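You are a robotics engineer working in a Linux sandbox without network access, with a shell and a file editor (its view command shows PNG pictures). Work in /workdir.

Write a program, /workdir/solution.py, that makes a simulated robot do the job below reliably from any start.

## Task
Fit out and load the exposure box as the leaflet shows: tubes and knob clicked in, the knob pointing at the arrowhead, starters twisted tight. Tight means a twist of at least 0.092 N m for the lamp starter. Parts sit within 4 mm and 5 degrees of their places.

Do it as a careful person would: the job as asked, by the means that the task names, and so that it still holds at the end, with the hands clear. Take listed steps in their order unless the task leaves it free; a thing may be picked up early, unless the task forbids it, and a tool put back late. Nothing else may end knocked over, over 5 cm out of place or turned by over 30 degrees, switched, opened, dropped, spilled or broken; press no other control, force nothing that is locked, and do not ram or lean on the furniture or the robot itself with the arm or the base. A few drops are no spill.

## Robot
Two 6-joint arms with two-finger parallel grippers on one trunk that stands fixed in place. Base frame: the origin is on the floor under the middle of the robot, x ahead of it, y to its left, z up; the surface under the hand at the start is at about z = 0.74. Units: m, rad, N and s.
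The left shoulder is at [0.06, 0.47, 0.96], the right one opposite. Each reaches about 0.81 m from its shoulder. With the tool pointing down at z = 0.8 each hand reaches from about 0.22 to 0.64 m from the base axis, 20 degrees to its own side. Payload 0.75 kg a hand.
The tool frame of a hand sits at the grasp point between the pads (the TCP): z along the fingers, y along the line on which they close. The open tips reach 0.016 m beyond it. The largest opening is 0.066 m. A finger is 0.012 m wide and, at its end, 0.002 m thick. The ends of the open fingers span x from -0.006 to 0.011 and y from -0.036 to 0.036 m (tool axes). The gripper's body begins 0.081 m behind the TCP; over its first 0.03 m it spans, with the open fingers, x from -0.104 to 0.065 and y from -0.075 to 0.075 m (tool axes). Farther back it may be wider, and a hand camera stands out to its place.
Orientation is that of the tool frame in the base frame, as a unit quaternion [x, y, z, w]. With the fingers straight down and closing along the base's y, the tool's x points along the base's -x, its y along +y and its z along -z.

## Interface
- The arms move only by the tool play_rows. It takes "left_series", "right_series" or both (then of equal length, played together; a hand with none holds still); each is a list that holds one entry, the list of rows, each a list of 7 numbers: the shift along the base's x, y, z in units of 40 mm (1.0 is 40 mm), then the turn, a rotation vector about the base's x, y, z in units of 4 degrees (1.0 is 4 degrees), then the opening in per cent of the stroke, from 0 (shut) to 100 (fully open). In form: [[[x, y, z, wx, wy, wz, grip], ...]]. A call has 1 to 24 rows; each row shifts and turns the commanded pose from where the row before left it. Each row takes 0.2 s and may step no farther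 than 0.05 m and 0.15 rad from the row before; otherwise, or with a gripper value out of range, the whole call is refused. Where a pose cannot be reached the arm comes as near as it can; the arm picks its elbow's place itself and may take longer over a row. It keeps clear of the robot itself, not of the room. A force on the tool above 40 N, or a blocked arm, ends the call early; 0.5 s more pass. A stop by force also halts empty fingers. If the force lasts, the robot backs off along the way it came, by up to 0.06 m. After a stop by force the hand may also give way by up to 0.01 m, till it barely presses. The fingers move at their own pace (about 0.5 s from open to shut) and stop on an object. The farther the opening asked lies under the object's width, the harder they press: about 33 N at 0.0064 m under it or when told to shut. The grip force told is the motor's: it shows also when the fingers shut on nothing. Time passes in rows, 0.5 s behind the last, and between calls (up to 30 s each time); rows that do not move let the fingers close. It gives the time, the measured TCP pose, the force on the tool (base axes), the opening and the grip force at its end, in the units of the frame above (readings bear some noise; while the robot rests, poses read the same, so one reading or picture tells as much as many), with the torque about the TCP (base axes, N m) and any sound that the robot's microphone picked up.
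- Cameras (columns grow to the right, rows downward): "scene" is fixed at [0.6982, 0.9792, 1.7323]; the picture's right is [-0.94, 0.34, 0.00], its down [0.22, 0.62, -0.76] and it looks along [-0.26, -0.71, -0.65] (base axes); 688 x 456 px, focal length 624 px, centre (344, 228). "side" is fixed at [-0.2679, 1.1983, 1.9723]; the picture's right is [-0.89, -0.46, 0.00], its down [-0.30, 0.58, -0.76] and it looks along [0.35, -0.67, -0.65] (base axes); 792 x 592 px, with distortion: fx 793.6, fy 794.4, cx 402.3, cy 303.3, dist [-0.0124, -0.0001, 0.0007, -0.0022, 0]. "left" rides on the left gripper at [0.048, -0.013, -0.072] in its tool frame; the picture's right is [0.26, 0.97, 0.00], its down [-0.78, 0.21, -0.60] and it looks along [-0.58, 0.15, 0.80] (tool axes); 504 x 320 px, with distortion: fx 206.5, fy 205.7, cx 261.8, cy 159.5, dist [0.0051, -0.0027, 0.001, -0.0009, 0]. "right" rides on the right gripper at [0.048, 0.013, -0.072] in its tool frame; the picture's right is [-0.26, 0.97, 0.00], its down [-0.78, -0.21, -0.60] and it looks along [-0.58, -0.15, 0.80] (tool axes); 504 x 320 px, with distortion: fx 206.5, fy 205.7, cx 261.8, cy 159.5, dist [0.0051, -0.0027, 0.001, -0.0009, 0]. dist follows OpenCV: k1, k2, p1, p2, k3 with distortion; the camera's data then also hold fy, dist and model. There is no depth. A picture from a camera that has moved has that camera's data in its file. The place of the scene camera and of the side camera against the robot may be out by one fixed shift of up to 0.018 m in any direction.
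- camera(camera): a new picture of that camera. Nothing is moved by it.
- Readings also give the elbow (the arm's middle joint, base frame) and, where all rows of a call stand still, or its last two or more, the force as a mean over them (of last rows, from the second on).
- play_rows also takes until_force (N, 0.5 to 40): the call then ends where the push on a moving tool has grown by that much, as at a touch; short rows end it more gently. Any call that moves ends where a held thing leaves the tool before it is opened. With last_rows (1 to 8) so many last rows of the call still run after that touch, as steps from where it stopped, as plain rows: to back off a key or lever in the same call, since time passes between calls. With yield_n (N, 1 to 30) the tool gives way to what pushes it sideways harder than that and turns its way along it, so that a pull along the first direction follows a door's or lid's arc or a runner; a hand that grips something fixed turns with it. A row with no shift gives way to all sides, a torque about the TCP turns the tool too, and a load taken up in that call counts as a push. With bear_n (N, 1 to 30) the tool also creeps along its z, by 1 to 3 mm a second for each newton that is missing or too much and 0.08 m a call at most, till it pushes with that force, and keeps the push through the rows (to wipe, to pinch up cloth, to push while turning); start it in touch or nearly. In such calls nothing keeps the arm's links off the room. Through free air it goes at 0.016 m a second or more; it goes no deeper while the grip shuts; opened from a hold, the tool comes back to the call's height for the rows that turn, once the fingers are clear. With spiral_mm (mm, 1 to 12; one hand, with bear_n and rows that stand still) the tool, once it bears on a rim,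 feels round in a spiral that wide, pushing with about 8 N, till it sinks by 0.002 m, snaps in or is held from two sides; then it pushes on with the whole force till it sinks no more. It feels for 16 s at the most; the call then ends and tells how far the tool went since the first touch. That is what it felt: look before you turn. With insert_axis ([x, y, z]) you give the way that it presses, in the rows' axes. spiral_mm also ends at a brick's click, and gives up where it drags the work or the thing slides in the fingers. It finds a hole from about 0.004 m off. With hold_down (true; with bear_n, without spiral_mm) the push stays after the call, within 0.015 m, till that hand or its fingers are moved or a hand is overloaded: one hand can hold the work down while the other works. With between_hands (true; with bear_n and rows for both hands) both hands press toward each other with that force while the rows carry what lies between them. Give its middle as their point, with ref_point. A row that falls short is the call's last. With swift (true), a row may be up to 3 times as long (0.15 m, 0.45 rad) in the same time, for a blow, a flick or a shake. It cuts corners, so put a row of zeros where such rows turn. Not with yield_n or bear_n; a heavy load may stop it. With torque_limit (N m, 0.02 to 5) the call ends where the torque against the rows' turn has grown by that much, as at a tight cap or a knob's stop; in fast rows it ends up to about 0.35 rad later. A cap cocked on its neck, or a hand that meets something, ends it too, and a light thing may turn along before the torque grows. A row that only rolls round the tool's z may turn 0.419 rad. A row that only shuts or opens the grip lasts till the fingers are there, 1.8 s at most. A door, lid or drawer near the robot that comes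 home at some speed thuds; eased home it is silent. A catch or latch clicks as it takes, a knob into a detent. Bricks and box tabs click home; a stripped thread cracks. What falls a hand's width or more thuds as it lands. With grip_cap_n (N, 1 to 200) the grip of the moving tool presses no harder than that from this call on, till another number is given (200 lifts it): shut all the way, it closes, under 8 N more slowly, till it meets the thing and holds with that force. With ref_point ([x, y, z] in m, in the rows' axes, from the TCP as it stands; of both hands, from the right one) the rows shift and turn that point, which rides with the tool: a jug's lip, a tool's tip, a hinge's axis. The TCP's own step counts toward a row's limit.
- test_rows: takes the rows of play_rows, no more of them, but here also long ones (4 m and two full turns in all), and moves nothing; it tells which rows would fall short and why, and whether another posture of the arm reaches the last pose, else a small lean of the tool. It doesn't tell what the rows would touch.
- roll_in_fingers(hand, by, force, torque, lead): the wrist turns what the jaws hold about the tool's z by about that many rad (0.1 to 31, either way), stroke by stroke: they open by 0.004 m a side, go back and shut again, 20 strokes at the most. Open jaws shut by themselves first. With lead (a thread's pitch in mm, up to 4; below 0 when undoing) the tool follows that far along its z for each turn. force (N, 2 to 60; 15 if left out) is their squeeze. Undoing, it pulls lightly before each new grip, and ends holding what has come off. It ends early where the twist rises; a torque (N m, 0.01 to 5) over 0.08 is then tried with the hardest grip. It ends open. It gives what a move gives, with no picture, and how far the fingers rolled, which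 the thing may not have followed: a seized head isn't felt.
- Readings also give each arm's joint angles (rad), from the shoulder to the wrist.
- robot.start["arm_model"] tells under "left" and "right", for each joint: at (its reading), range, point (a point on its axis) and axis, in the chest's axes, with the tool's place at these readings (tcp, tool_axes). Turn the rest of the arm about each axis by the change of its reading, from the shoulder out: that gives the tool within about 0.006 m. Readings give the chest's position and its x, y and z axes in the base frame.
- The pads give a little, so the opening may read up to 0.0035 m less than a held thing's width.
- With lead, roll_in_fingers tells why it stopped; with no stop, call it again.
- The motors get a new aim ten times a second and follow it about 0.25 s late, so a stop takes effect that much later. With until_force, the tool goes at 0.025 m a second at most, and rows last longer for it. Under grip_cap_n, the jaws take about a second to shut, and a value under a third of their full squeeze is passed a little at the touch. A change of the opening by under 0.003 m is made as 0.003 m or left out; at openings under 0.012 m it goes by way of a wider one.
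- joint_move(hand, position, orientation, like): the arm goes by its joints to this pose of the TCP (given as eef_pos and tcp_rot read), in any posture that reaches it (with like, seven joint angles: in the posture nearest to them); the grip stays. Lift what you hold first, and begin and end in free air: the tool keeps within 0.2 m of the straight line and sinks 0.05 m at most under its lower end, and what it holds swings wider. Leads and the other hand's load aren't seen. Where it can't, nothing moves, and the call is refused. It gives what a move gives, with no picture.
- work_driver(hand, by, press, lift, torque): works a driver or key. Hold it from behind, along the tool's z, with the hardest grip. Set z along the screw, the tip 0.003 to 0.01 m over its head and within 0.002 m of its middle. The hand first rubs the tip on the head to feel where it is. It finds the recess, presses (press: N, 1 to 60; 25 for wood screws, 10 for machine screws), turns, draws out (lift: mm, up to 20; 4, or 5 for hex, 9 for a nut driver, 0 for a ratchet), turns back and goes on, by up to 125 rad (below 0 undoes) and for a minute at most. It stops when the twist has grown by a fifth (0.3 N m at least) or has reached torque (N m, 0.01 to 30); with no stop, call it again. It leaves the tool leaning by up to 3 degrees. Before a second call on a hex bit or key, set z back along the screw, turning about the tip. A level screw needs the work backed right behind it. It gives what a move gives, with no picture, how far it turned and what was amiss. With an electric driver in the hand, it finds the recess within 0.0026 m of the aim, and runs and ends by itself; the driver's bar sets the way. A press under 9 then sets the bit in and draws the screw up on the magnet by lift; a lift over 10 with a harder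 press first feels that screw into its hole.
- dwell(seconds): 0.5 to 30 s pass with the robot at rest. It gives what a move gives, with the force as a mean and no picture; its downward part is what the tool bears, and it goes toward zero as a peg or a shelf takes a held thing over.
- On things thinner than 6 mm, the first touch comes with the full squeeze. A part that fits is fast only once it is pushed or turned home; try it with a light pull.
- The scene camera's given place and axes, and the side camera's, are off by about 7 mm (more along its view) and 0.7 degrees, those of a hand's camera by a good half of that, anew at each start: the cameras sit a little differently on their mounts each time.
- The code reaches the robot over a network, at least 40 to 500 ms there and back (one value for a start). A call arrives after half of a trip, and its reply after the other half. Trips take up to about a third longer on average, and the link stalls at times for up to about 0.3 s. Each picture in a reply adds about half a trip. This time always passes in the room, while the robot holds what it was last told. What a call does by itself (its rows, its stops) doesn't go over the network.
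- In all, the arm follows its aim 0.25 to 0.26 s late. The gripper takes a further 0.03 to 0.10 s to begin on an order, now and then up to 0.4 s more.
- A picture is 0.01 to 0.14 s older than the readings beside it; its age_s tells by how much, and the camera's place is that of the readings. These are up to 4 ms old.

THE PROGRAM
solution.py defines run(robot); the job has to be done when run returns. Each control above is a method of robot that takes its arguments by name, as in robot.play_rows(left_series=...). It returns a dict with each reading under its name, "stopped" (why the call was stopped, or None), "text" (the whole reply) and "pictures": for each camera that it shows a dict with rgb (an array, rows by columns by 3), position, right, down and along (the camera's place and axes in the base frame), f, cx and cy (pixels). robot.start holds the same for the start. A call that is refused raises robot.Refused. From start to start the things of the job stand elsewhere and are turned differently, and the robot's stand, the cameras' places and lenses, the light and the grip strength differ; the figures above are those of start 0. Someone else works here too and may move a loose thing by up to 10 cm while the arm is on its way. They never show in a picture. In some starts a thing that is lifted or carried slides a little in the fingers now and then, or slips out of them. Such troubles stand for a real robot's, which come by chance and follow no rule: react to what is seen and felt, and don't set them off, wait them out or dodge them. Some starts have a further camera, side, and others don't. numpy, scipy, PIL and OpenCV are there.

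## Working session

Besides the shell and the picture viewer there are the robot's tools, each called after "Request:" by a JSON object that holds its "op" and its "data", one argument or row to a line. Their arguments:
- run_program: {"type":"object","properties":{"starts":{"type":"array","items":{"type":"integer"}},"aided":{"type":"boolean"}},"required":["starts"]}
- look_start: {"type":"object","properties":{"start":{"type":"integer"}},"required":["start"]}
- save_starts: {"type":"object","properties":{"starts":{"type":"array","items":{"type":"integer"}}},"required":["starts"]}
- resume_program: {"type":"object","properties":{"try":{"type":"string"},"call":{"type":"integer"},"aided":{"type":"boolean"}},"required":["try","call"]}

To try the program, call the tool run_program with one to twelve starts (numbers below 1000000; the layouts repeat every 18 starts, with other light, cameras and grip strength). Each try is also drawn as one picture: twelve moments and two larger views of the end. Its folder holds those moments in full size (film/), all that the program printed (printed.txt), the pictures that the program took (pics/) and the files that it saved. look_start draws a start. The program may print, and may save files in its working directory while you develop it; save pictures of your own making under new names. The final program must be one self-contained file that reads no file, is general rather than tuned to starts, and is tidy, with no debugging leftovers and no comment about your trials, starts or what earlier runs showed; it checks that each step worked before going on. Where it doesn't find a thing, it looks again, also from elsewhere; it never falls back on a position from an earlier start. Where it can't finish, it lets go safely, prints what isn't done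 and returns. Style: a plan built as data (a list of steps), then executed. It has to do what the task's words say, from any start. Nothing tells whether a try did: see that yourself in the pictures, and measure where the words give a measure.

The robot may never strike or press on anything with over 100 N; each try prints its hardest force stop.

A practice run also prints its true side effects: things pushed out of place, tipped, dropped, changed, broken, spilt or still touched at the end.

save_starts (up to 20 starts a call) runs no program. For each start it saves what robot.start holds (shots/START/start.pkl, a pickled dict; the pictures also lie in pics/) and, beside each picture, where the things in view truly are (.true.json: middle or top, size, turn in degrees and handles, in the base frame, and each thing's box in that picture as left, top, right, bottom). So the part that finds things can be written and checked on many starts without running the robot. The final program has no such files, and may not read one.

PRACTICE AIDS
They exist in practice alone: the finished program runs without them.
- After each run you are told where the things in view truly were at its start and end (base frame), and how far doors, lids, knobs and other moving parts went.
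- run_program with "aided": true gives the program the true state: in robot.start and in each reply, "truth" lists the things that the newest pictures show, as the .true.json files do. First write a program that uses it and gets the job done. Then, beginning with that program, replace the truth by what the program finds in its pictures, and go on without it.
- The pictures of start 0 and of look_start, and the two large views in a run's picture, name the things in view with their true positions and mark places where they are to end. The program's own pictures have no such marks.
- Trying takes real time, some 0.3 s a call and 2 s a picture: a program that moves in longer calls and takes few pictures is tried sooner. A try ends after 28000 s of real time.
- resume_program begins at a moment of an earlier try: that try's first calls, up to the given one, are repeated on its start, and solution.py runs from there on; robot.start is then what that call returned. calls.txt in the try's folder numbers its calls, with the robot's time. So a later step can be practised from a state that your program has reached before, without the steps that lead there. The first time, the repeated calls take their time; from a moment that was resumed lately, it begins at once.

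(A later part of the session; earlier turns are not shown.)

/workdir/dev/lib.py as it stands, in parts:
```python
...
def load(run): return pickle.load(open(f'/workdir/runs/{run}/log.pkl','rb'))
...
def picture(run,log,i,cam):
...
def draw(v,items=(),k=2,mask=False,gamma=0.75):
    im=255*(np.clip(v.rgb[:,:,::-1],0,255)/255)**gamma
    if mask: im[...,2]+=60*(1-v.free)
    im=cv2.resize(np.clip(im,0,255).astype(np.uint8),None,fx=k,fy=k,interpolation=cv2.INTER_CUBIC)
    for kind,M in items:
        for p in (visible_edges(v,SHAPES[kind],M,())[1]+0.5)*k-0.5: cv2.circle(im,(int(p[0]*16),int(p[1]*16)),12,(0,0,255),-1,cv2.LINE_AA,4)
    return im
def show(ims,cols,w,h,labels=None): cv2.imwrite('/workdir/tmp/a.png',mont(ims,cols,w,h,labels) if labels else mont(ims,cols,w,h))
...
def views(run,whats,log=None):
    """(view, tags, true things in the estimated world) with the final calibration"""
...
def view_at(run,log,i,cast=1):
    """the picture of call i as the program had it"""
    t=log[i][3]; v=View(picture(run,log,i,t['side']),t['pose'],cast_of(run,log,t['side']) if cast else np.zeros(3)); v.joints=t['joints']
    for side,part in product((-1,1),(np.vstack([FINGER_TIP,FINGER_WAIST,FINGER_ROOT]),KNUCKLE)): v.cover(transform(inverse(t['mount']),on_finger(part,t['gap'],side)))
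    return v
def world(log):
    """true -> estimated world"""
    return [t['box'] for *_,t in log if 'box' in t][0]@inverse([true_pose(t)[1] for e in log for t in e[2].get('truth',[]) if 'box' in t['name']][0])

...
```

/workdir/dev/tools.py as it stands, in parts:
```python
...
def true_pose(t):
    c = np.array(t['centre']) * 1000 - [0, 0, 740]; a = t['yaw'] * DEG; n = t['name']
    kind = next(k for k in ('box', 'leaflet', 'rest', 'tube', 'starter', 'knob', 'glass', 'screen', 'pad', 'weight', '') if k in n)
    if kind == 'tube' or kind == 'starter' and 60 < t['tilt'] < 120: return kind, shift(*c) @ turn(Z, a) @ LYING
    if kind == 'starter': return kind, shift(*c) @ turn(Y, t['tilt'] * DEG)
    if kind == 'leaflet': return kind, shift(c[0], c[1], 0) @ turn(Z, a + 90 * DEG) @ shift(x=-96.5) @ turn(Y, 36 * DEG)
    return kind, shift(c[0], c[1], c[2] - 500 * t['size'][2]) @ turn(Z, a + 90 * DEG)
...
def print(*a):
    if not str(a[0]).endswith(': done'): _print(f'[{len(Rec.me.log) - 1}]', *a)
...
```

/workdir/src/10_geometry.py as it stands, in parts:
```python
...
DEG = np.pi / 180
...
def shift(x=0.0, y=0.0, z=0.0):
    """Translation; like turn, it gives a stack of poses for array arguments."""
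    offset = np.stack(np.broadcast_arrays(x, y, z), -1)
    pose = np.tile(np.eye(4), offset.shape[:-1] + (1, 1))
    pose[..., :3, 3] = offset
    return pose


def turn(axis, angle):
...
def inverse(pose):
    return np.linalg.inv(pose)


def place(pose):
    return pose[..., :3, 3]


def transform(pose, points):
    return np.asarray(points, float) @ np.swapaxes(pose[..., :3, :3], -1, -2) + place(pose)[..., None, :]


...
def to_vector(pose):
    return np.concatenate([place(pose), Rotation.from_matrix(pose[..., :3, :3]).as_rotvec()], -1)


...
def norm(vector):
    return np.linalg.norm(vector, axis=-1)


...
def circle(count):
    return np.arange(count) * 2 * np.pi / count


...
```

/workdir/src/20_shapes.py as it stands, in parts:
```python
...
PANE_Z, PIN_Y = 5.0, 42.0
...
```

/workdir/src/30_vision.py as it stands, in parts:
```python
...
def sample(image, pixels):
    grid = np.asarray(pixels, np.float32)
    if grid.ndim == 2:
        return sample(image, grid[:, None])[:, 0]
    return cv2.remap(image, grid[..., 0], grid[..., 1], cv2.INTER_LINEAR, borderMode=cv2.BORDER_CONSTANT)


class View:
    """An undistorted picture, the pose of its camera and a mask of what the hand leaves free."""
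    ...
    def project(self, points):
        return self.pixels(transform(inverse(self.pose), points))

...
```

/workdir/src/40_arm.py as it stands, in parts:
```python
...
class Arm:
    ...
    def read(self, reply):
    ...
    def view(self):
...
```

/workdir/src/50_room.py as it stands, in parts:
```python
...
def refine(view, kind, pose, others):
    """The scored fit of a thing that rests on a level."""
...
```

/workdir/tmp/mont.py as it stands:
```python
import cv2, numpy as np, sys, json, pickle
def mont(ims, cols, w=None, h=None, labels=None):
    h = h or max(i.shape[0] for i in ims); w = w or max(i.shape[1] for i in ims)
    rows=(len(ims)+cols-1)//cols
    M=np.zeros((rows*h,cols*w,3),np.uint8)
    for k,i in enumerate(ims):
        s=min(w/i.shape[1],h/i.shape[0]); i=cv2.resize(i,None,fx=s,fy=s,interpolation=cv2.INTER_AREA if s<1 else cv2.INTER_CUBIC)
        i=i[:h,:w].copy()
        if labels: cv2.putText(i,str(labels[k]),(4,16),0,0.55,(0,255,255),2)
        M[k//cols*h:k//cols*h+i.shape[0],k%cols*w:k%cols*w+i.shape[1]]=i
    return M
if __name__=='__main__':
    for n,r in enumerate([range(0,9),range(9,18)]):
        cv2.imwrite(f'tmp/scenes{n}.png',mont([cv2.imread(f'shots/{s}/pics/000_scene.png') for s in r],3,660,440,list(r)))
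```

View /workdir/tmp/a.png

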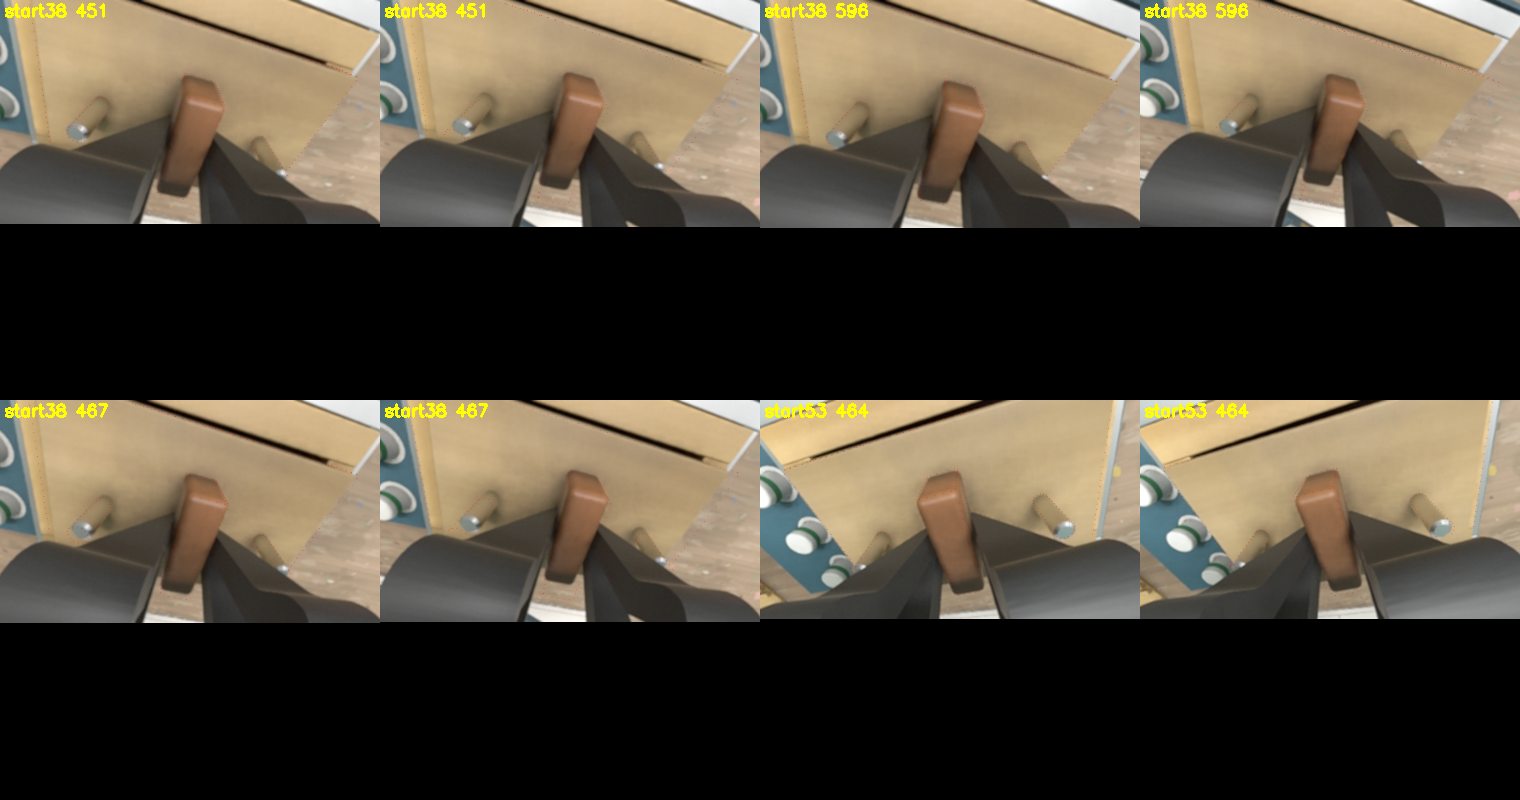

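```bash
cd /workdir && cat tmp/t49.py | head -30; python tmp/t49.py 020_start38 020_start49 020_start53 2>&1 | tail; python dev/tr.py 020_start49 433 462 | cut -c1-190; python dev/tr.py 020_start49 676 724 | cut -c1-190
```

```text
# slide during the lift: true pose in the tool frame after the grip, and afterwards
exec(open('/workdir/dev/lib.py').read())
np.set_printoptions(precision=0)
for run in sys.argv[1:]:
    log=load(run)
    if not any('box' in t for *_,t in log): continue
    W=world(log); o=[]; n=0
    for i,(nm,kw,r,t) in enumerate(log[:-1]):
        if nm!='play_rows' or 'pose' not in t or t['stack'][-3:-1]!=['close_on','grip'] or not log[i+1][3].get('held'): continue
        k=log[i+1][3]['held'][0]; n+=1; rel=[]
        for j in range(i,min(i+12,len(log))):
            t2,r2=log[j][3],log[j][2]
            if log[j][0]!='play_rows' or 'pose' not in t2: continue
            if j>i and (not t2.get('held') or 'let_go' in t2['stack'] or r2[t2['side']+'_contact_force'][2]>9): break
            c=[(W@true_pose(x)[1],x['tilt']) for x in r2.get('truth',[]) if true_pose(x)[0]==k]
            if c: M,tl=min(c,key=lambda M:norm(place(M[0])-place(t2['pose']))); rel.append((j,place(inverse(t2['pose'])@M),tl))
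        for (j0,a,ta),(j1,b,tb) in zip(rel,rel[1:]):
            if norm(a-b)>2.7: o.append(f'{j1}:{k[:3]}{"L" if j0==i else ""}{b-a}')
    print(run,n,*o)
020_start38 23 200:sta[3. 2. 0.] 308:sta[-4.  1. -1.] 326:sta[-3.  2.  1.] 767:wei[1. 2. 1.] 794:wei[ 4.  1. -1.]
020_start49 25
020_start53 17 122:tub[-0. -3. -1.] 315:gla[ 1. -0. 13.] 316:gla[-0.  1. -3.] 319:gla[ 0. -0. -3.] 436:scr[ 2. -0.  3.] 539:wei[ 2. -2. -0.]
433 r make_way>travel (318.6,-474.0,313.0) err(-1.3,-1.8,-2.0)
434 l fetch>travel (599.1,512.0,76.0) err(3.6,1.4,2.9)
435 l fetch
436 l close_on>glide (595.1,515.8,45.6) err(0.1,0.3,-0.9) F(2,0,4) g25.5
437 l close_on>glide (596.2,516.4,23.9) err(1.2,0.9,1.3) F(3,0,6) g25.3
438 l fetch>close_on>grip (597.1,515.8,23.9) F(-4,-0,8) g11.7
439 l lift_out>glide (594.4,516.1,39.5) err(-2.6,0.3,-9.4) F(3,-0,-10) g11.7 held(662.1,486.8,15.6) true(659.1,482.1,16.0) 0 yaw159/159
441 l lower_into>travel (515.5,137.0,105.6) err(1.3,-3.7,6.3)
442 l lower_into>glide (511.3,141.8,80.5) err(-2.9,1.1,-2.8) F(0,-1,1) g11.7 held(438.2,146.9,55.2) true(439.4,150.5,57.0) 2 yaw-1/-1
443 l lower_into>look_in_hand seen(-0.5,-0.0,-0.1) inhand(-0.3,0.0,-6.9)(-0.0,4.1,-1.0) est-true(-1.1,-3.9,5.1) tilt2.0
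444 l settle>glide (513.0,141.5,74.3) err(-0.6,0.4,-1.2) F(17,-12,-5) g11.7 held(440.0,146.0,55.6) true(441.3,149.5,52.0) 1 yaw-2/-1
445 l settle>nudge (513.6,140.6,74.4) err(0.2,-0.3,0.1) F(5,-4,-2) g11.7 held(440.8,145.5,55.5) true(441.3,148.5,52.0) 1 yaw-2/-1
446 l lower_into>glide (514.1,139.9,73.3) err(0.4,-1.2,7.8) F(-2,1,11) g11.7 held(441.3,144.6,54.0) true(442.3,148.5,50.0) 2 yaw-2/-1
447 l lower_into>glide (513.9,140.0,72.7) err(-0.1,0.1,-0.6) push9 F(8,-6,11) g11.7 held(441.1,144.7,53.4) true(442.3,148.5,50.0) 2 yaw-2/-1
448 l lower_into>glide (513.9,140.0,75.5) err(-0.2,-1.0,-1.1) F(6,-4,-9) g11.7 held(441.1,144.7,56.2) true(442.3,148.5,51.0) 2 yaw-2/-1
449 l lower_into>look_in_hand seen(-1.0,0.0,-0.2) inhand(-0.4,0.4,4.2)(0.0,2.8,0.1) est-true(-0.9,-4.5,0.1) tilt2.0
450 l settle>glide (512.4,143.1,80.6) err(-0.4,0.1,1.0) F(17,-12,-5) g11.6 held(440.0,145.8,57.0) true(440.4,150.5,56.0) 1 yaw-2/-1
451 l lower_into>glide (512.9,144.2,73.4) err(0.1,1.1,3.8) F(-13,8,3) g11.7 held(440.3,146.6,50.3) true(440.4,151.5,50.0) 2 yaw-1/-1
452 l lower_into>glide (512.9,144.2,73.4) err(-0.0,0.0,0.0) push9 F(-5,2,5) g11.6 held(440.3,146.6,50.3) true(440.4,150.5,50.0) 2 yaw-1/-1
453 l lower_into>glide (513.5,144.3,78.9) err(-0.4,1.3,-1.9) F(-1,-0,-9) g11.7 held(440.8,146.7,56.0) true(441.4,151.5,55.0) 2 yaw-1/-0
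454 l lower_into>look_in_hand seen(-0.9,0.0,-0.2) inhand(-4.5,0.2,-0.2)(0.0,4.2,-0.1) est-true(-0.4,-9.2,0.7) tilt2.0
455 l settle>glide (513.0,149.0,80.8) err(0.1,0.3,2.3) F(17,-11,-6) g11.7 held(440.5,145.6,58.6) true(440.4,155.5,57.0) 1 yaw-2/-1
456 l lower_into>glide (513.0,146.6,74.0) err(0.1,-2.0,5.5) F(2,1,9) g11.7 held(440.6,143.0,51.6) true(441.4,153.5,50.0) 2 yaw-2/-1
457 l lower_into>glide (513.6,147.6,73.8) err(0.6,1.0,-0.3) push9 F(5,-3,10) g11.6 held(441.2,143.9,51.3) true(441.4,153.5,50.0) 2 yaw-2/-1
458 l lower_into>glide (514.5,147.1,77.6) err(0.7,-1.8,-2.1) F(-1,1,-10) g11.7 held(442.1,144.3,55.2) true(442.4,155.5,53.0) 3 yaw-2/-1
459 l lower_into>look_in_hand seen(0.0,0.0,0.0) inhand(0.1,-0.1,-0.0)(0.0,0.0,0.1) est-true(-0.4,-10.1,2.2) tilt3.0
460 l settle>nudge (514.3,147.8,78.6) err(0.5,-1.0,1.3) F(3,-2,-5) g11.6 held(441.8,144.8,56.3) true(442.4,155.5,54.0) 3 yaw-2/-1
461 l settle>nudge (513.9,148.4,77.9) err(-0.1,-0.5,-0.4) F(9,-7,-4) g11.6 held(441.4,145.5,55.7) true(442.4,155.5,54.0) 3 yaw-2/-1
462 l lower_into>glide (514.1,149.4,74.1) err(-0.0,0.1,5.4) F(3,-1,8) g11.6 held(441.5,145.6,52.1) true(442.4,155.5,50.0) 2 yaw-2/-0
676 l settle>glide (516.4,139.0,75.9) err(0.4,-1.2,5.2) F(-8,9,15) g11.7 held(442.3,142.7,61.2) true(444.2,138.5,51.0) 2 yaw1/-0
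677 l settle>glide (516.8,138.6,76.5) err(0.9,-1.5,5.8) F(-10,10,18) g11.6 held(442.8,142.4,61.7) true(444.2,138.5,51.0) 2 yaw1/-0
678 l settle>glide (516.5,138.2,76.0) err(0.6,-2.0,5.3) F(-11,10,20) g11.7 held(442.6,142.4,61.2) true(444.2,138.5,52.0) 3 yaw1/-1
679 l settle>glide (516.7,138.0,76.0) err(0.7,-2.1,5.3) F(-18,14,21) g11.6 held(442.6,142.3,61.5) true(444.2,138.5,52.0) 3 yaw1/-1
680 l settle>glide (516.6,138.1,75.8) err(0.6,-2.1,5.0) F(-2,2,29) g11.7 held(442.5,142.4,61.2) true(444.2,138.5,52.0) 3 yaw1/-1
681 l settle>glide (516.5,137.7,75.2) err(0.6,-2.5,4.5) F(-16,10,29) g11.7 held(442.5,141.9,60.6) true(444.2,138.5,52.0) 3 yaw1/-1
682 l lower_into>glide (516.2,137.4,74.7) err(0.3,-2.7,14.0) F(-3,1,1) g11.6 held(442.2,141.7,60.2) true(444.2,138.5,52.0) 3 yaw1/-1 STOP stopped in row 5 (left hand): the force on the tool 
683 l lower_into>glide (516.2,137.4,74.7) err(0.0,0.0,0.0) push9 F(-7,3,-2) g11.6 held(442.2,141.7,60.2) true(444.2,138.5,52.0) 3 yaw1/-1
684 l lower_into>glide (515.9,137.7,74.1) err(0.5,-3.6,2.4) F(-1,-2,-13) g11.6 held(441.8,141.8,59.7) true(444.2,138.5,52.0) 3 yaw1/-1
685 l lower_into>look_in_hand seen(0.0,0.0,0.0) inhand(-5.5,-0.0,-2.0)(-0.0,-4.3,-0.3) est-true(-2.3,-2.0,10.1) tilt3.0 SETBACK the glass has slid too far in the fingers
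686 l lift_out>glide (522.4,135.1,110.0) err(6.5,-2.6,10.9) F(-2,1,-10) g11.6 held(448.8,133.8,95.8) true(450.2,136.4,85.0) 5 yaw1/-0
688 l set_down>travel (597.1,515.9,47.8) err(0.8,2.4,5.0)
689 l put_aside>set_down>look_in_hand inhand(-0.5,0.0,-0.0)(0.0,-0.0,-0.2) est-true(2.9,1.8,13.6) tilt1.0
690 l set_down>glide (598.4,514.5,24.6) err(2.2,1.2,3.8) F(2,1,4) g11.7 held(668.1,488.5,15.0) true(664.2,487.0,1.0) 1 yaw160/159
691 l set_down>glide (599.8,514.6,22.9) err(3.5,1.3,12.0) F(2,2,19) g11.7 held(669.6,488.8,14.1) true(666.2,487.0,0.0) 0 yaw160/159
692 l relax>glide (599.6,514.6,23.4) err(-0.1,-0.0,0.5) F(-10,-1,-2) g11.7 held(669.5,488.8,14.5) true(666.2,487.0,0.0) 0 yaw160/159
693 l set_down>let_go>grip (600.8,514.7,23.5) F(-3,-1,-1) g24.8 held(670.7,488.7,15.0) true(666.2,487.0,0.0) 0 yaw160/159
694 l let_go>glide (602.2,514.7,77.0) err(1.3,0.0,3.5) F(-2,0,-6) g24.8
695 l look>travel (449.8,116.9,247.6) err(-3.0,-2.4,3.5)
696 l take_stock>look box 439.9 96.0
697 l look>travel (656.8,511.5,161.1) err(1.3,1.0,0.9)
698 l take_stock>look leg ('left', 7, 10, 2, ([669., 489.,   3.]), ([441., 145.,  46.]), True)
699 l fetch>travel (603.5,520.1,74.7) err(1.7,2.5,-1.0)
700 l fetch
701 l close_on>glide (600.6,517.9,48.8) err(0.8,0.8,-0.2) F(4,1,3) g24.8
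702 l close_on>glide (600.8,517.1,24.7) err(1.0,0.0,-0.3) F(4,1,3) g24.8
703 l fetch>close_on>grip (600.8,517.1,24.7) F(4,1,5) g11.6
704 l lift_out>glide (597.8,517.1,40.4) err(-2.9,-0.0,-9.3) F(2,1,-10) g11.6 held(665.1,489.3,15.2) true(663.2,487.0,15.0) 1 yaw160/160
706 l lower_into>travel (518.0,135.5,104.7) err(4.2,-4.7,7.0)
707 l lower_into>glide (512.2,140.7,78.4) err(-1.5,0.5,-3.3) F(3,-2,0) g11.6 held(439.2,145.4,54.6) true(440.3,146.5,55.0) 1 yaw-1/-1
708 l lower_into>look_in_hand seen(1.7,-0.2,0.6) inhand(1.1,0.1,-2.2)(-0.0,-4.2,0.2) est-true(-1.0,0.0,1.8) tilt1.0
709 l settle>glide (514.2,138.1,79.5) err(-1.2,0.5,0.8) F(-18,14,-1) g11.7 held(441.3,145.3,57.9) true(441.3,145.5,56.0) 5 yaw-1/-1
710 l settle>nudge (514.3,138.0,79.2) err(-1.1,0.5,-0.2) F(-10,7,-4) g11.6 held(441.4,145.4,57.7) true(442.3,145.5,56.0) 5 yaw-1/-1
711 l settle>nudge (514.8,137.9,79.8) err(-0.5,0.4,0.6) F(-12,9,-2) g11.7 held(442.0,145.4,58.1) true(442.3,145.5,56.0) 5 yaw-1/-1
712 l settle>nudge (514.7,136.0,79.7) err(-0.8,-1.4,-0.1) F(-4,3,-4) g11.7 held(441.9,143.2,57.9) true(442.3,143.5,56.0) 5 yaw-1/-1
713 l settle>nudge (514.6,136.6,79.7) err(-0.8,-0.8,-0.1) F(3,-3,-3) g11.7 held(441.8,143.7,57.9) true(442.3,143.5,56.0) 5 yaw-1/-1
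714 l settle>nudge (514.2,135.7,79.5) err(-1.1,-1.7,-0.3) F(9,-9,-1) g11.7 held(441.6,142.9,57.3) true(442.3,143.5,56.0) 5 yaw-1/-1
715 l settle>nudge (514.1,136.3,78.3) err(-1.0,-0.9,-1.3) F(11,-10,-2) g11.7 held(441.5,143.6,56.1) true(442.3,143.5,56.0) 5 yaw-1/-1
716 l lower_into>glide (515.1,137.8,72.6) err(-0.2,0.2,3.9) F(-10,5,5) g11.6 held(442.4,144.9,50.7) true(442.3,144.5,49.0) 2 yaw-1/-1
717 l lower_into>glide (514.9,138.1,68.9) err(-0.2,0.3,-3.8) push9 F(-2,0,4) g11.7 held(442.1,145.2,47.1) true(442.3,144.5,46.0) 0 yaw-1/-1
718 l lower_into>glide (515.0,138.1,68.6) err(-0.3,0.5,1.9) F(-7,3,4) g11.7 held(442.2,145.1,46.9) true(442.3,144.5,46.0) 0 yaw-1/-1
719 l relax>glide (514.9,138.0,69.6) err(-0.1,-0.1,1.0) F(-20,12,-6) g11.7 held(442.0,145.3,48.1) true(442.3,145.5,47.0) 0 yaw-1/-1
720 l settle>nudge (515.2,137.8,71.9) err(-0.1,0.4,2.4) F(-24,16,-5) g11.6 held(442.3,145.1,50.6) true(442.3,144.5,49.0) 1 yaw-1/-1
721 l lay_in>let_go>grip (517.7,137.1,74.5) F(-11,7,-2) g17.9 held(444.9,144.0,52.5) true(442.3,144.5,46.0) 0 yaw-1/-1
722 l let_go>glide (520.1,137.9,127.3) err(2.4,0.8,2.8) F(-2,1,-6) g17.7
723 l look>travel (445.4,122.1,187.7) err(2.1,2.9,-0.2)
724 l misfit>look seen(0.6,-0.9,0.8) misfit 1.0 -0.2 -1.4 | -0.3 0.0 0.1 leg ('left', 0, 18, 0, ([436., 478.,  -0.]), ([441., 145.,  51.]), True)
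```

```bash
cd /workdir && cat > tmp/t60.py <<'EOF'
# pictures with the TRUE pose of a kind drawn: kind RUN:i,j ...
exec(open('/workdir/dev/lib.py').read())
kind=sys.argv[1]; ims=[];lab=[]
for a in sys.argv[2:]:
    run,idx=a.split(':'); log=load(run); W=world(log)
    for i in map(int,idx.split(',')):
        v=view_at(run,log,i); T=[W@M for k,M in map(true_pose,log[i][2]['truth']) if k==kind]
        ims.append(draw(v,[(kind,M) for M in T],2)); lab.append(f'{run[4:]} {i}')
show(ims,2,1008,640,lab)
EOF
python tmp/t60.py glass 020_start49:435,443,698,724
```

```text
(no output)
```

View /workdir/tmp/a.png

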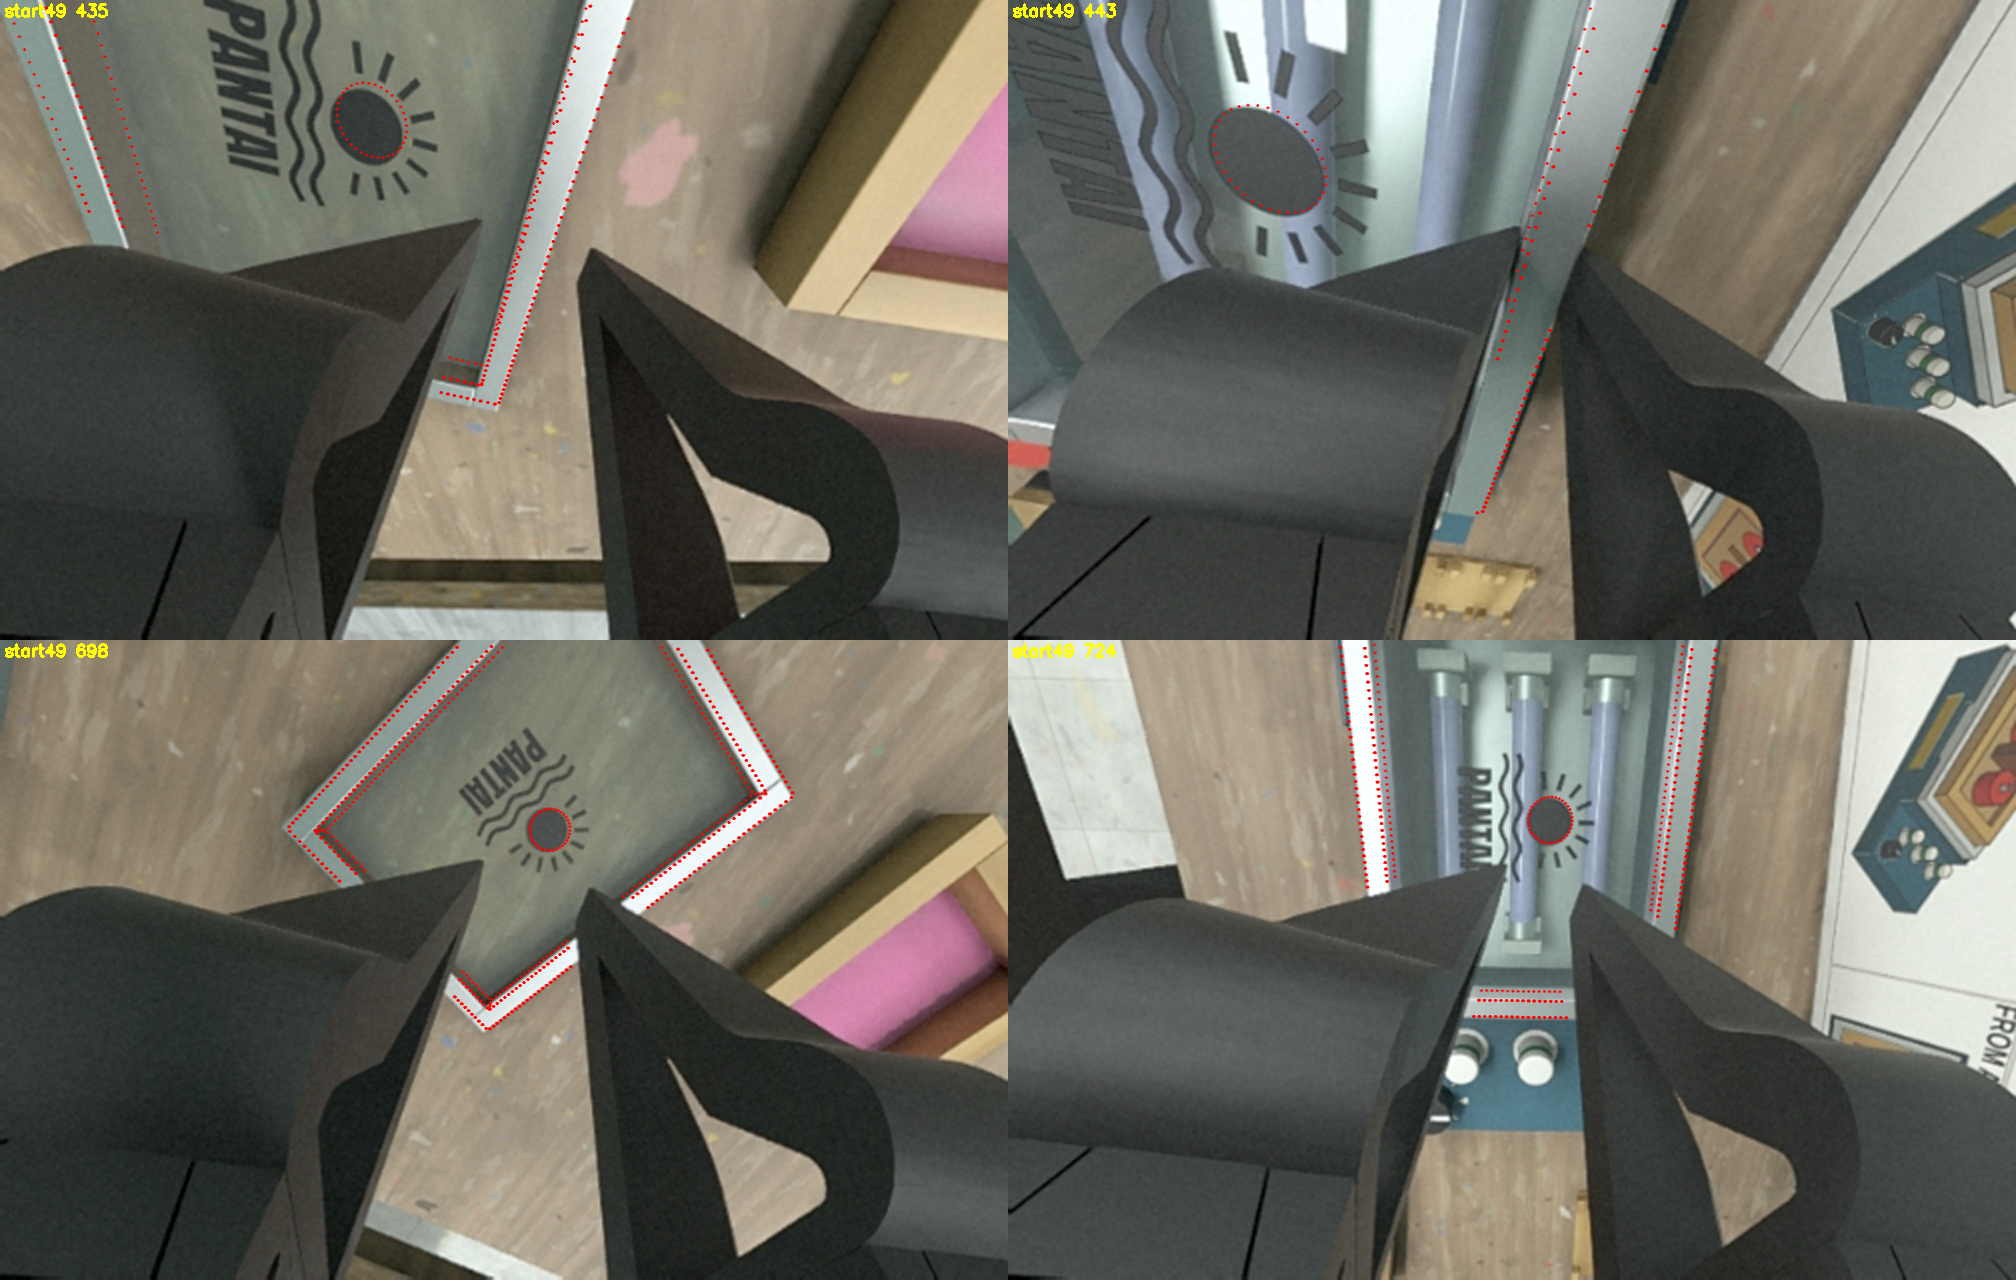

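```bash
cd /workdir && cat > tmp/mkglass.py <<'EOF'
# collect pictures: hover / in-hand / check views for each kind, with truth
exec(open('/workdir/dev/lib.py').read())
out=[]
for run in sys.argv[1:]:
    log=load(run); W=world(log); cnt={}
    for i,(n,kw,r,t) in enumerate(log):
        if n!='camera' or t['step']=='survey': continue
        st=t['stack']; k=t['step'].split()[0]
        what='hand' if 'held_after' in t else 'check' if 'misfit' in st else 'hover' if st[-2]=='fetch' else 'stock' if 'take_stock' in st else None
        if what is None: continue
        T=t['pose']@inverse(t['mount'])
        if what=='hand':
            if 'close_on' in log[i-3][3].get('stack',[])+log[i-4][3].get('stack',[])+log[i-2][3].get('stack',[]) or 'anchor' not in cnt: cnt['anchor']=t['held'][1]; cnt['n']=0
            cnt['n']+=1
            if cnt['n']>3: continue
        c=[(W@true_pose(x)[1],x['tilt']) for x in r['truth'] if true_pose(x)[0]==k]
        if not c: continue
        M,tilt=min(c,key=lambda M:norm(place(M[0])-place(T))); v=view_at(run,log,i)
        out.append(dict(run=run,i=i,kind=k,what=what,pic=picture(run,log,i,t['side']),pose=v.pose,cast=v.cast,free=v.free.astype(np.uint8),tool=T,true=M,tilt=tilt,
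             prior=T@cnt['anchor'] if what=='hand' else None,n=cnt.get('n'),things=t['things'],after=t.get('things_after'),step=t['step'],where=st[-3]))
pickle.dump(out,open('/workdir/tmp/views.pkl','wb')); from collections import Counter; print(Counter((o['kind'],o['what']) for o in out))
EOF
python tmp/mkglass.py 017_start0 017_start3 017_start8 018_start18 018_start20 018_start24 018_start29 018_start30 018_start34 020_start38 020_start49 020_start53; ls -la tmp/views.pkl
cat >> dev/lib.py <<'EOF'
def stored(kind,*whats):
    if not hasattr(stored,'D'): stored.D=pickle.load(open('/workdir/tmp/views.pkl','rb'))
    for d in stored.D:
        if d['kind']==kind and d['what'] in whats:
            v=View(d['pic'],d['pose'],d['cast']); v.free=d['free'].astype(np.float32); yield d,v
def err_of(P,M):
    """error of P against truth M in the truth's axes (mm, deg), modulo half turns"""
    e=to_vector(inverse(M)@P)
    if abs(e[5])>2: e=to_vector(inverse(M)@P@turn(Z,np.pi))
    return e*[1,1,1,1/DEG,1/DEG,1/DEG]
EOF
cat > tmp/t61.py <<'EOF'
exec(open('/workdir/dev/lib.py').read())
np.set_printoptions(precision=1)
for d,v in stored('glass','hover'):
    b=[M for k,M,f in d['things'] if k=='glass']; a=[M for k,M,f in d['after'] or [] if k=='glass']
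    if not b: continue
    P,s,seen=refine(v,'glass',b[0],[])
    print(d['run'],d['i'],'before',err_of(b[0],d['true'])[[0,1,2,5]],'after',a and err_of(a[0],d['true'])[[0,1,2,5]],'now',err_of(P,d['true'])[[0,1,2,5]],'%.2f %.2f'%(s,seen))
EOF
python tmp/t61.py
```

```text
Counter({('starter', 'hand'): 95, ('starter', 'hover'): 94, ('tube', 'hover'): 81, ('tube', 'hand'): 63, ('tube', 'check'): 35, ('starter', 'check'): 33, ('glass', 'hand'): 30, ('weight', 'hand'): 27, ('glass', 'hover'): 26, ('weight', 'hover'): 24, ('pad', 'hand'): 21, ('knob', 'hand'): 20, ('pad', 'hover'): 16, ('weight', 'check'): 16, ('knob', 'hover'): 12, ('knob', 'check'): 11, ('pad', 'check'): 9, ('glass', 'check'): 8, ('screen', 'hover'): 8, ('screen', 'hand'): 8, ('screen', 'check'): 8, ('pad', 'stock'): 6, ('glass', 'stock'): 4})
-rw-r--r-- 1 agent agent 423621680 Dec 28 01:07 tmp/views.pkl
017_start0 356 before [ 5.8 14.2 -5.  -0.1] after [ 5.8 14.2 -5.  -0.1] now [ 3.6 11.5 -3.9  4.3] 0.24 0.22
017_start0 363 before [ 3.2 10.6 -5.  -0.1] after [ 3.2 10.6 -5.  -0.1] now [ 0.7  7.4 -3.2 -0.2] 0.24 0.35
017_start0 372 before [-0.3  9.2 -5.   0.9] after [-0.3  9.2 -5.   0.9] now [-1.8  9.4 -5.4  0.6] 0.42 0.21
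017_start0 380 before [-3.6  7.7 -5.   0.9] after [-3.6  7.7 -5.   0.9] now [-0.7  6.5 -5.8  0.2] 0.13 0.35
017_start0 387 before [-4.9  5.8 -5.   0.9] after [-4.9  5.8 -5.   0.9] now [-1.7  6.8 -4.8  0. ] 0.24 0.21
017_start3 332 before [-2.4 -0.4  0.4  0.2] after [-2.4 -0.4  0.4  0.2] now [ 0.8 -0.5  0.9  0.4] 0.55 0.26
017_start8 361 before [ 2.6 -0.2  0.9  0.5] after [ 2.6 -0.2  0.9  0.5] now [ 1.1 -1.1  1.4 -0.1] 0.43 0.40
018_start18 480 before [13.8  5.   0.2  0.8] after [] now [14.1  6.6 -0.1  1. ] 0.24 0.34
018_start24 511 before [-2.1  0.2 -0.1  0. ] after [-0.4  0.4  0.   0. ] now [-0.4  0.4  0.   0. ] 0.52 0.61
018_start29 434 before [-1.1 -0.6 -0.5 -0. ] after [-1.1 -2.8 -0.5 -0. ] now [-1.1 -2.7 -0.5 -0. ] 0.49 0.24
018_start29 519 before [-1.  -1.5  6.1 -1. ] after [-1.   7.4  5.3 -0.4] now [-1.5  1.1  7.8 -0.4] 0.34 0.24
018_start29 521 before [-1.   7.4  5.3 -0.4] after [-0.2 -0.9  0.6 -0.4] now [-0.9  8.7  5.2 -0.4] 0.38 0.27
018_start29 523 before [-0.2 -0.9  0.6 -0.4] after [-0.8 -1.6  1.  -0.4] now [-0.8 -1.6  1.  -0.4] 0.53 0.24
018_start29 623 before [-2.3 -2.3  7.6  0.6] after [-1.8 10.6  8.7 -0.5] now [-1.8 -0.8  8.4 -0.5] 0.29 0.23
018_start29 625 before [-1.8 10.6  8.7 -0.5] after [-3.  14.5 10.8 -0.4] now [-3.  14.5 10.9 -0.4] 0.41 0.28
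018_start29 627 before [-3.  14.5 10.8 -0.4] after [-1.6 15.  11.7 -0.2] now [-1.6 15.2 11.9 -0.2] 0.39 0.27
018_start29 635 before [-1.6 15.  11.7 -0.2] after [] now [ 1.7 16.7 12.9 -0.3] 0.17 0.55
018_start29 640 before [ 0.5 -1.  -0.3 -0.5] after [ 0.3 -2.1 -0.  -0.4] now [ 0.3 -2.   0.  -0.4] 0.48 0.27
018_start29 727 before [-2.2 -3.   5.5  1.6] after [-0.4 -1.   1.8  0.4] now [-0.4 -1.   1.8  0.4] 0.54 0.26
018_start30 397 before [ 0.3 -0.9 -0.1 -0. ] after [ 0.9 -0.  -0.6 -0.8] now [ 0.9 -0.  -0.6 -0.8] 0.44 0.43
018_start34 456 before [0.8 1.2 0.1 0. ] after [ 0.3  1.3  0.9 -0. ] now [ 0.3  1.3  0.9 -0. ] 0.41 0.42
020_start38 386 before [-0.2 -1.4 -0.4  0.3] after [ 0.6 -0.4 -2.4  0.2] now [ 0.6 -0.4 -2.4  0.2] 0.36 0.66
020_start49 435 before [-2.2 -0.8  0.5 -0.1] after [-0.1 -5.6  0.2  0.2] now [-0.1 -5.1  0.3  0.2] 0.42 0.26
020_start49 582 before [-2.6 -1.   0.2  1.2] after [-0.2 -1.7  2.9  0.6] now [-0.2 -1.7  2.9  0.6] 0.47 0.25
020_start49 700 before [-2.5 -2.8  2.9 -1.4] after [-0.6 -3.1  1.  -0.3] now [-1.  -1.8  3.6 -0.3] 0.46 0.25
020_start53 308 before [-1.   0.3 -0.   0. ] after [ 2.5 -1.3 -2.3  0. ] now [ 0.9  0.6 -0.9 -0.2] 0.32 0.45
```

```bash
cd /workdir && cat > tmp/t62.py <<'EOF'
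exec(open('/workdir/dev/lib.py').read())
np.set_printoptions(precision=1)
SUN=np.array([12,0,PANE_Z])
def sun_offset(view,pose,reach=12):
    ring=place(turn(Z,circle(40))@shift(1))
    offs=place(shift(*np.meshgrid(*[np.arange(-reach,reach+.1,.4)]*2))).reshape(-1,3)
    light=np.log(view.smooth.mean(2)+.05)
    px=[view.project(transform(pose,SUN+offs[:,None]+r*ring)) for r in(10.2,11.8)]
    s=(np.clip(sample(light,px[1])-sample(light,px[0]),-.2,.2)*sample(view.free,px[1])).mean(1)
    good=s>s.max()-0.015
    return np.average(offs[good],0,s[good]-s.max()+.015),s.max()
ims=[]
for d,v in stored('glass','hand','hover','check','stock'):
    M=d['true']; o,s=sun_offset(v,M)
    if s<0.1: 
        o2,s2=sun_offset(v,M@turn(Z,np.pi))
        if s2>s: M,o,s=M@turn(Z,np.pi),o2,s2
    T=inverse(M)@d['tool']
    pr=err_of(d['prior'],M)[:3] if d['prior'] is not None else ''
    print(d['run'],d['i'],d['what'],d['where'][:9],'tilt',d['tilt'],'cam',place(inverse(M)@v.pose).round(),'sun off',o[:2],'%.2f'%s,pr)
EOF
python tmp/t62.py
```

```text
017_start0 356 hover carry_out tilt 0 cam [-53. -22. 138.] sun off [-1.2  1.6] 0.14 
017_start0 363 hover carry_out tilt 0 cam [-83.  47. 134.] sun off [-0.7 -1. ] 0.20 
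017_start0 372 hover carry_out tilt 0 cam [-60. -32. 137.] sun off [0.5 1.5] 0.18 
017_start0 380 hover carry_out tilt 0 cam [-90.  43. 134.] sun off [ 0.4 -0. ] 0.20 
017_start0 387 hover carry_out tilt 0 cam [ 55.  45. 139.] sun off [-2.  -1.5] 0.19 
017_start3 332 hover carry_out tilt 0 cam [ 59.  42. 142.] sun off [-0.3 -0.9] 0.20 
017_start3 340 hand lower_int tilt 1 cam [61. 43. 95.] sun off [-2.8 -2.8] 0.14 [-1.3 -0.1  3.1]
017_start3 347 check carry_out tilt 0 cam [ 63.  46. 145.] sun off [-1.   0.1] 0.19 
017_start8 361 hover carry_out tilt 0 cam [-81.  38. 141.] sun off [ 1.6 -1.5] 0.20 
017_start8 369 hand lower_int tilt 1 cam [-85.  39.  93.] sun off [ 3.2 -0.9] 0.20 [ 1.  -0.8  1.7]
017_start8 377 check carry_out tilt 0 cam [-85.  41. 147.] sun off [ 1.3 -0.4] 0.20 
018_start18 480 hover carry_out tilt 0 cam [ 98. -34. 153.] sun off [6.6 5. ] 0.15 
018_start24 511 hover carry_out tilt 0 cam [-88.  -8. 161.] sun off [-0.1  1.1] 0.07 
018_start24 520 hand lower_int tilt 2 cam [-81.  -6. 112.] sun off [0.4 1.1] 0.20 [1.2 0.1 2.1]
018_start24 527 hand lower_int tilt 1 cam [-86.  -9. 107.] sun off [0.1 0.6] 0.20 [1.2 0.  1.5]
018_start24 535 check carry_out tilt 0 cam [-87. -12. 161.] sun off [-0.2  5.1] 0.04 
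018_start29 434 hover carry_out tilt 0 cam [ 59.  54. 132.] sun off [-2.2 -2.4] 0.20 
018_start29 442 hand lower_int tilt 1 cam [57. 59. 83.] sun off [-1.2 -1.2] 0.20 [-0.6 -0.7  1.1]
018_start29 448 hand lower_int tilt 1 cam [62. 62. 78.] sun off [ 0.3 -0.2] 0.20 [-0.2 -0.2  1.4]
018_start29 454 hand lower_int tilt 2 cam [63. 64. 74.] sun off [ 0.1 -1.8] 0.20 [ 0.1 -2.   1.9]
018_start29 519 hover carry_out tilt 0 cam [ 57.  56. 140.] sun off [-0.7 -1.5] 0.20 
018_start29 521 hover carry_out tilt 0 cam [ 57.  66. 135.] sun off [-0.6 -1.5] 0.20 
018_start29 523 hover carry_out tilt 0 cam [ 57.  55. 136.] sun off [-1.5 -2.3] 0.20 
018_start29 530 hand lower_int tilt 1 cam [57. 59. 82.] sun off [-0.2 -0.6] 0.20 [-0.3  0.1  2.9]
018_start29 536 hand lower_int tilt 1 cam [61. 60. 78.] sun off [-0.4 -1.3] 0.20 [-0.6 -0.8  3.8]
018_start29 547 hand lower_int tilt 2 cam [61. 62. 75.] sun off [-0.5 -1. ] 0.20 [-1.1 -1.2  3.4]
018_start29 623 hover carry_out tilt 0 cam [ 54.  56. 142.] sun off [-0.9 -1.9] 0.20 
018_start29 625 hover carry_out tilt 0 cam [ 54.  69. 138.] sun off [-1.9 -2.2] 0.20 
018_start29 627 hover carry_out tilt 0 cam [ 56.  72. 143.] sun off [-0.5 -2.2] 0.20 
018_start29 635 hover carry_out tilt 0 cam [ 83.  -9. 162.] sun off [-0.1 -1.5] 0.20 
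018_start29 640 hover carry_out tilt 0 cam [ 59.  56. 128.] sun off [-0.8 -2.4] 0.20 
018_start29 647 hand lower_int tilt 1 cam [57. 59. 82.] sun off [-0.5 -1.2] 0.20 [-0.5 -0.6  1.9]
018_start29 652 hand lower_int tilt 1 cam [62. 61. 78.] sun off [ 0.2 -0.8] 0.19 [-0.1 -0.3  3. ]
018_start29 657 hand lower_int tilt 2 cam [61. 64. 76.] sun off [-0.3 -0.2] 0.20 [-0.8 -0.1  3.1]
018_start29 727 hover carry_out tilt 0 cam [ 53.  57. 141.] sun off [-1.2 -1.7] 0.20 
018_start29 734 hand lower_int tilt 0 cam [58. 60. 91.] sun off [-0.2 -0.4] 0.20 [-0.3  0.5 12.6]
018_start29 745 hand lower_int tilt 1 cam [56. 59. 89.] sun off [0.7 0.1] 0.20 [-0.1 -0.6  9.7]
018_start29 756 hand lower_int tilt 3 cam [54. 59. 92.] sun off [ 0.  -0.1] 0.20 [-1.1 -0.6 11.7]
018_start30 397 hover carry_out tilt 0 cam [-84.  44. 150.] sun off [-0.  0.] 0.20 
018_start30 404 hand lower_int tilt 1 cam [-87.  49.  99.] sun off [-0.5  0.3] 0.20 [0.4 1.5 0.7]
018_start30 412 hand lower_int tilt 1 cam [-90.  51.  96.] sun off [0.2 0.1] 0.20 [0.9 1.6 0.9]
018_start30 424 check carry_out tilt 0 cam [-88.  51. 152.] sun off [-0.5  1. ] 0.20 
018_start34 456 hover carry_out tilt 0 cam [-83.  44. 146.] sun off [0.9 1. ] 0.20 
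018_start34 464 hand lower_int tilt 1 cam [-85.  44.  95.] sun off [ 0.6 -0.2] 0.20 [0.8 0.4 1.4]
018_start34 473 check carry_out tilt 0 cam [-86.  45. 150.] sun off [-0.5  0.3] 0.20 
020_start38 386 hover carry_out tilt 0 cam [-92.  28. 157.] sun off [-0.8  1.2] 0.20 
020_start38 395 hand lower_int tilt 1 cam [-86.  31. 105.] sun off [-0.1  1.6] 0.20 [ 1.4 -0.9 -1.5]
020_start38 405 check misfit tilt 0 cam [  1.   1. 221.] sun off [0.1 1.4] 0.20 
020_start49 435 hover carry_out tilt 0 cam [ 59.  41. 147.] sun off [-1.6 -2.6] 0.20 
020_start49 443 hand lower_int tilt 2 cam [59. 39. 94.] sun off [-1.1 -0.9] 0.18 [-1.1 -3.7 -1.8]
020_start49 449 hand lower_int tilt 2 cam [58. 46. 90.] sun off [-0.9 -0.3] 0.20 [-1.1 -4.1 -2.7]
020_start49 454 hand lower_int tilt 2 cam [60. 49. 87.] sun off [-0.3 -0.1] 0.20 [-0.9 -4.5 -2.8]
020_start49 578 stock take_stoc tilt 0 cam [ 64. 446. 328.] sun off [-1.7 -2.8] 0.20 
020_start49 580 stock take_stoc tilt 0 cam [ -2.  -2. 241.] sun off [-0.2 -0.7] 0.20 
020_start49 582 hover carry_out tilt 0 cam [ 58.  46. 141.] sun off [-1.  -2.5] 0.20 
020_start49 590 hand lower_int tilt 1 cam [59. 44. 93.] sun off [-1.   0.2] 0.19 [-1.3  0.8  0.3]
020_start49 600 hand lower_int tilt 2 cam [60. 47. 93.] sun off [-1.  -0.7] 0.19 [-0.7  0.1  2. ]
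020_start49 611 hand lower_int tilt 2 cam [58. 47. 93.] sun off [-0.7 -0.3] 0.20 [-0.6 -0.5  1.4]
020_start49 696 stock take_stoc tilt 0 cam [ 83. 446. 330.] sun off [-1.8 -2.6] 0.19 
020_start49 698 stock take_stoc tilt 0 cam [ -3.  -4. 243.] sun off [-1.1 -1.5] 0.20 
020_start49 700 hover carry_out tilt 0 cam [ 59.  38. 145.] sun off [-2.  -2.9] 0.20 
020_start49 708 hand lower_int tilt 1 cam [59. 41. 94.] sun off [-1.4 -0.5] 0.18 [-1.1 -1.1 -0.4]
020_start49 724 check misfit tilt 0 cam [  1.   3. 223.] sun off [-0.6 -0.8] 0.20 
020_start53 308 hover carry_out tilt 0 cam [-90.  45. 146.] sun off [0.1 0.5] 0.20 
020_start53 317 hand lower_int tilt 3 cam [-86.  43. 103.] sun off [-1.6 -0. ] 0.20 [ 0.9 -1.2  7.9]
020_start53 322 hand lower_int tilt 2 cam [-86.  43. 103.] sun off [ 0.7 -0.8] 0.20 [ 1.4 -1.5  8.2]
020_start53 328 hand lower_int tilt 2 cam [-86.  43. 103.] sun off [-1.7  0.5] 0.20 [ 0.8 -0.9  7.5]
020_start53 428 check misfit tilt 0 cam [ -1.  -1. 225.] sun off [ 0.2 -0.5] 0.20 
```

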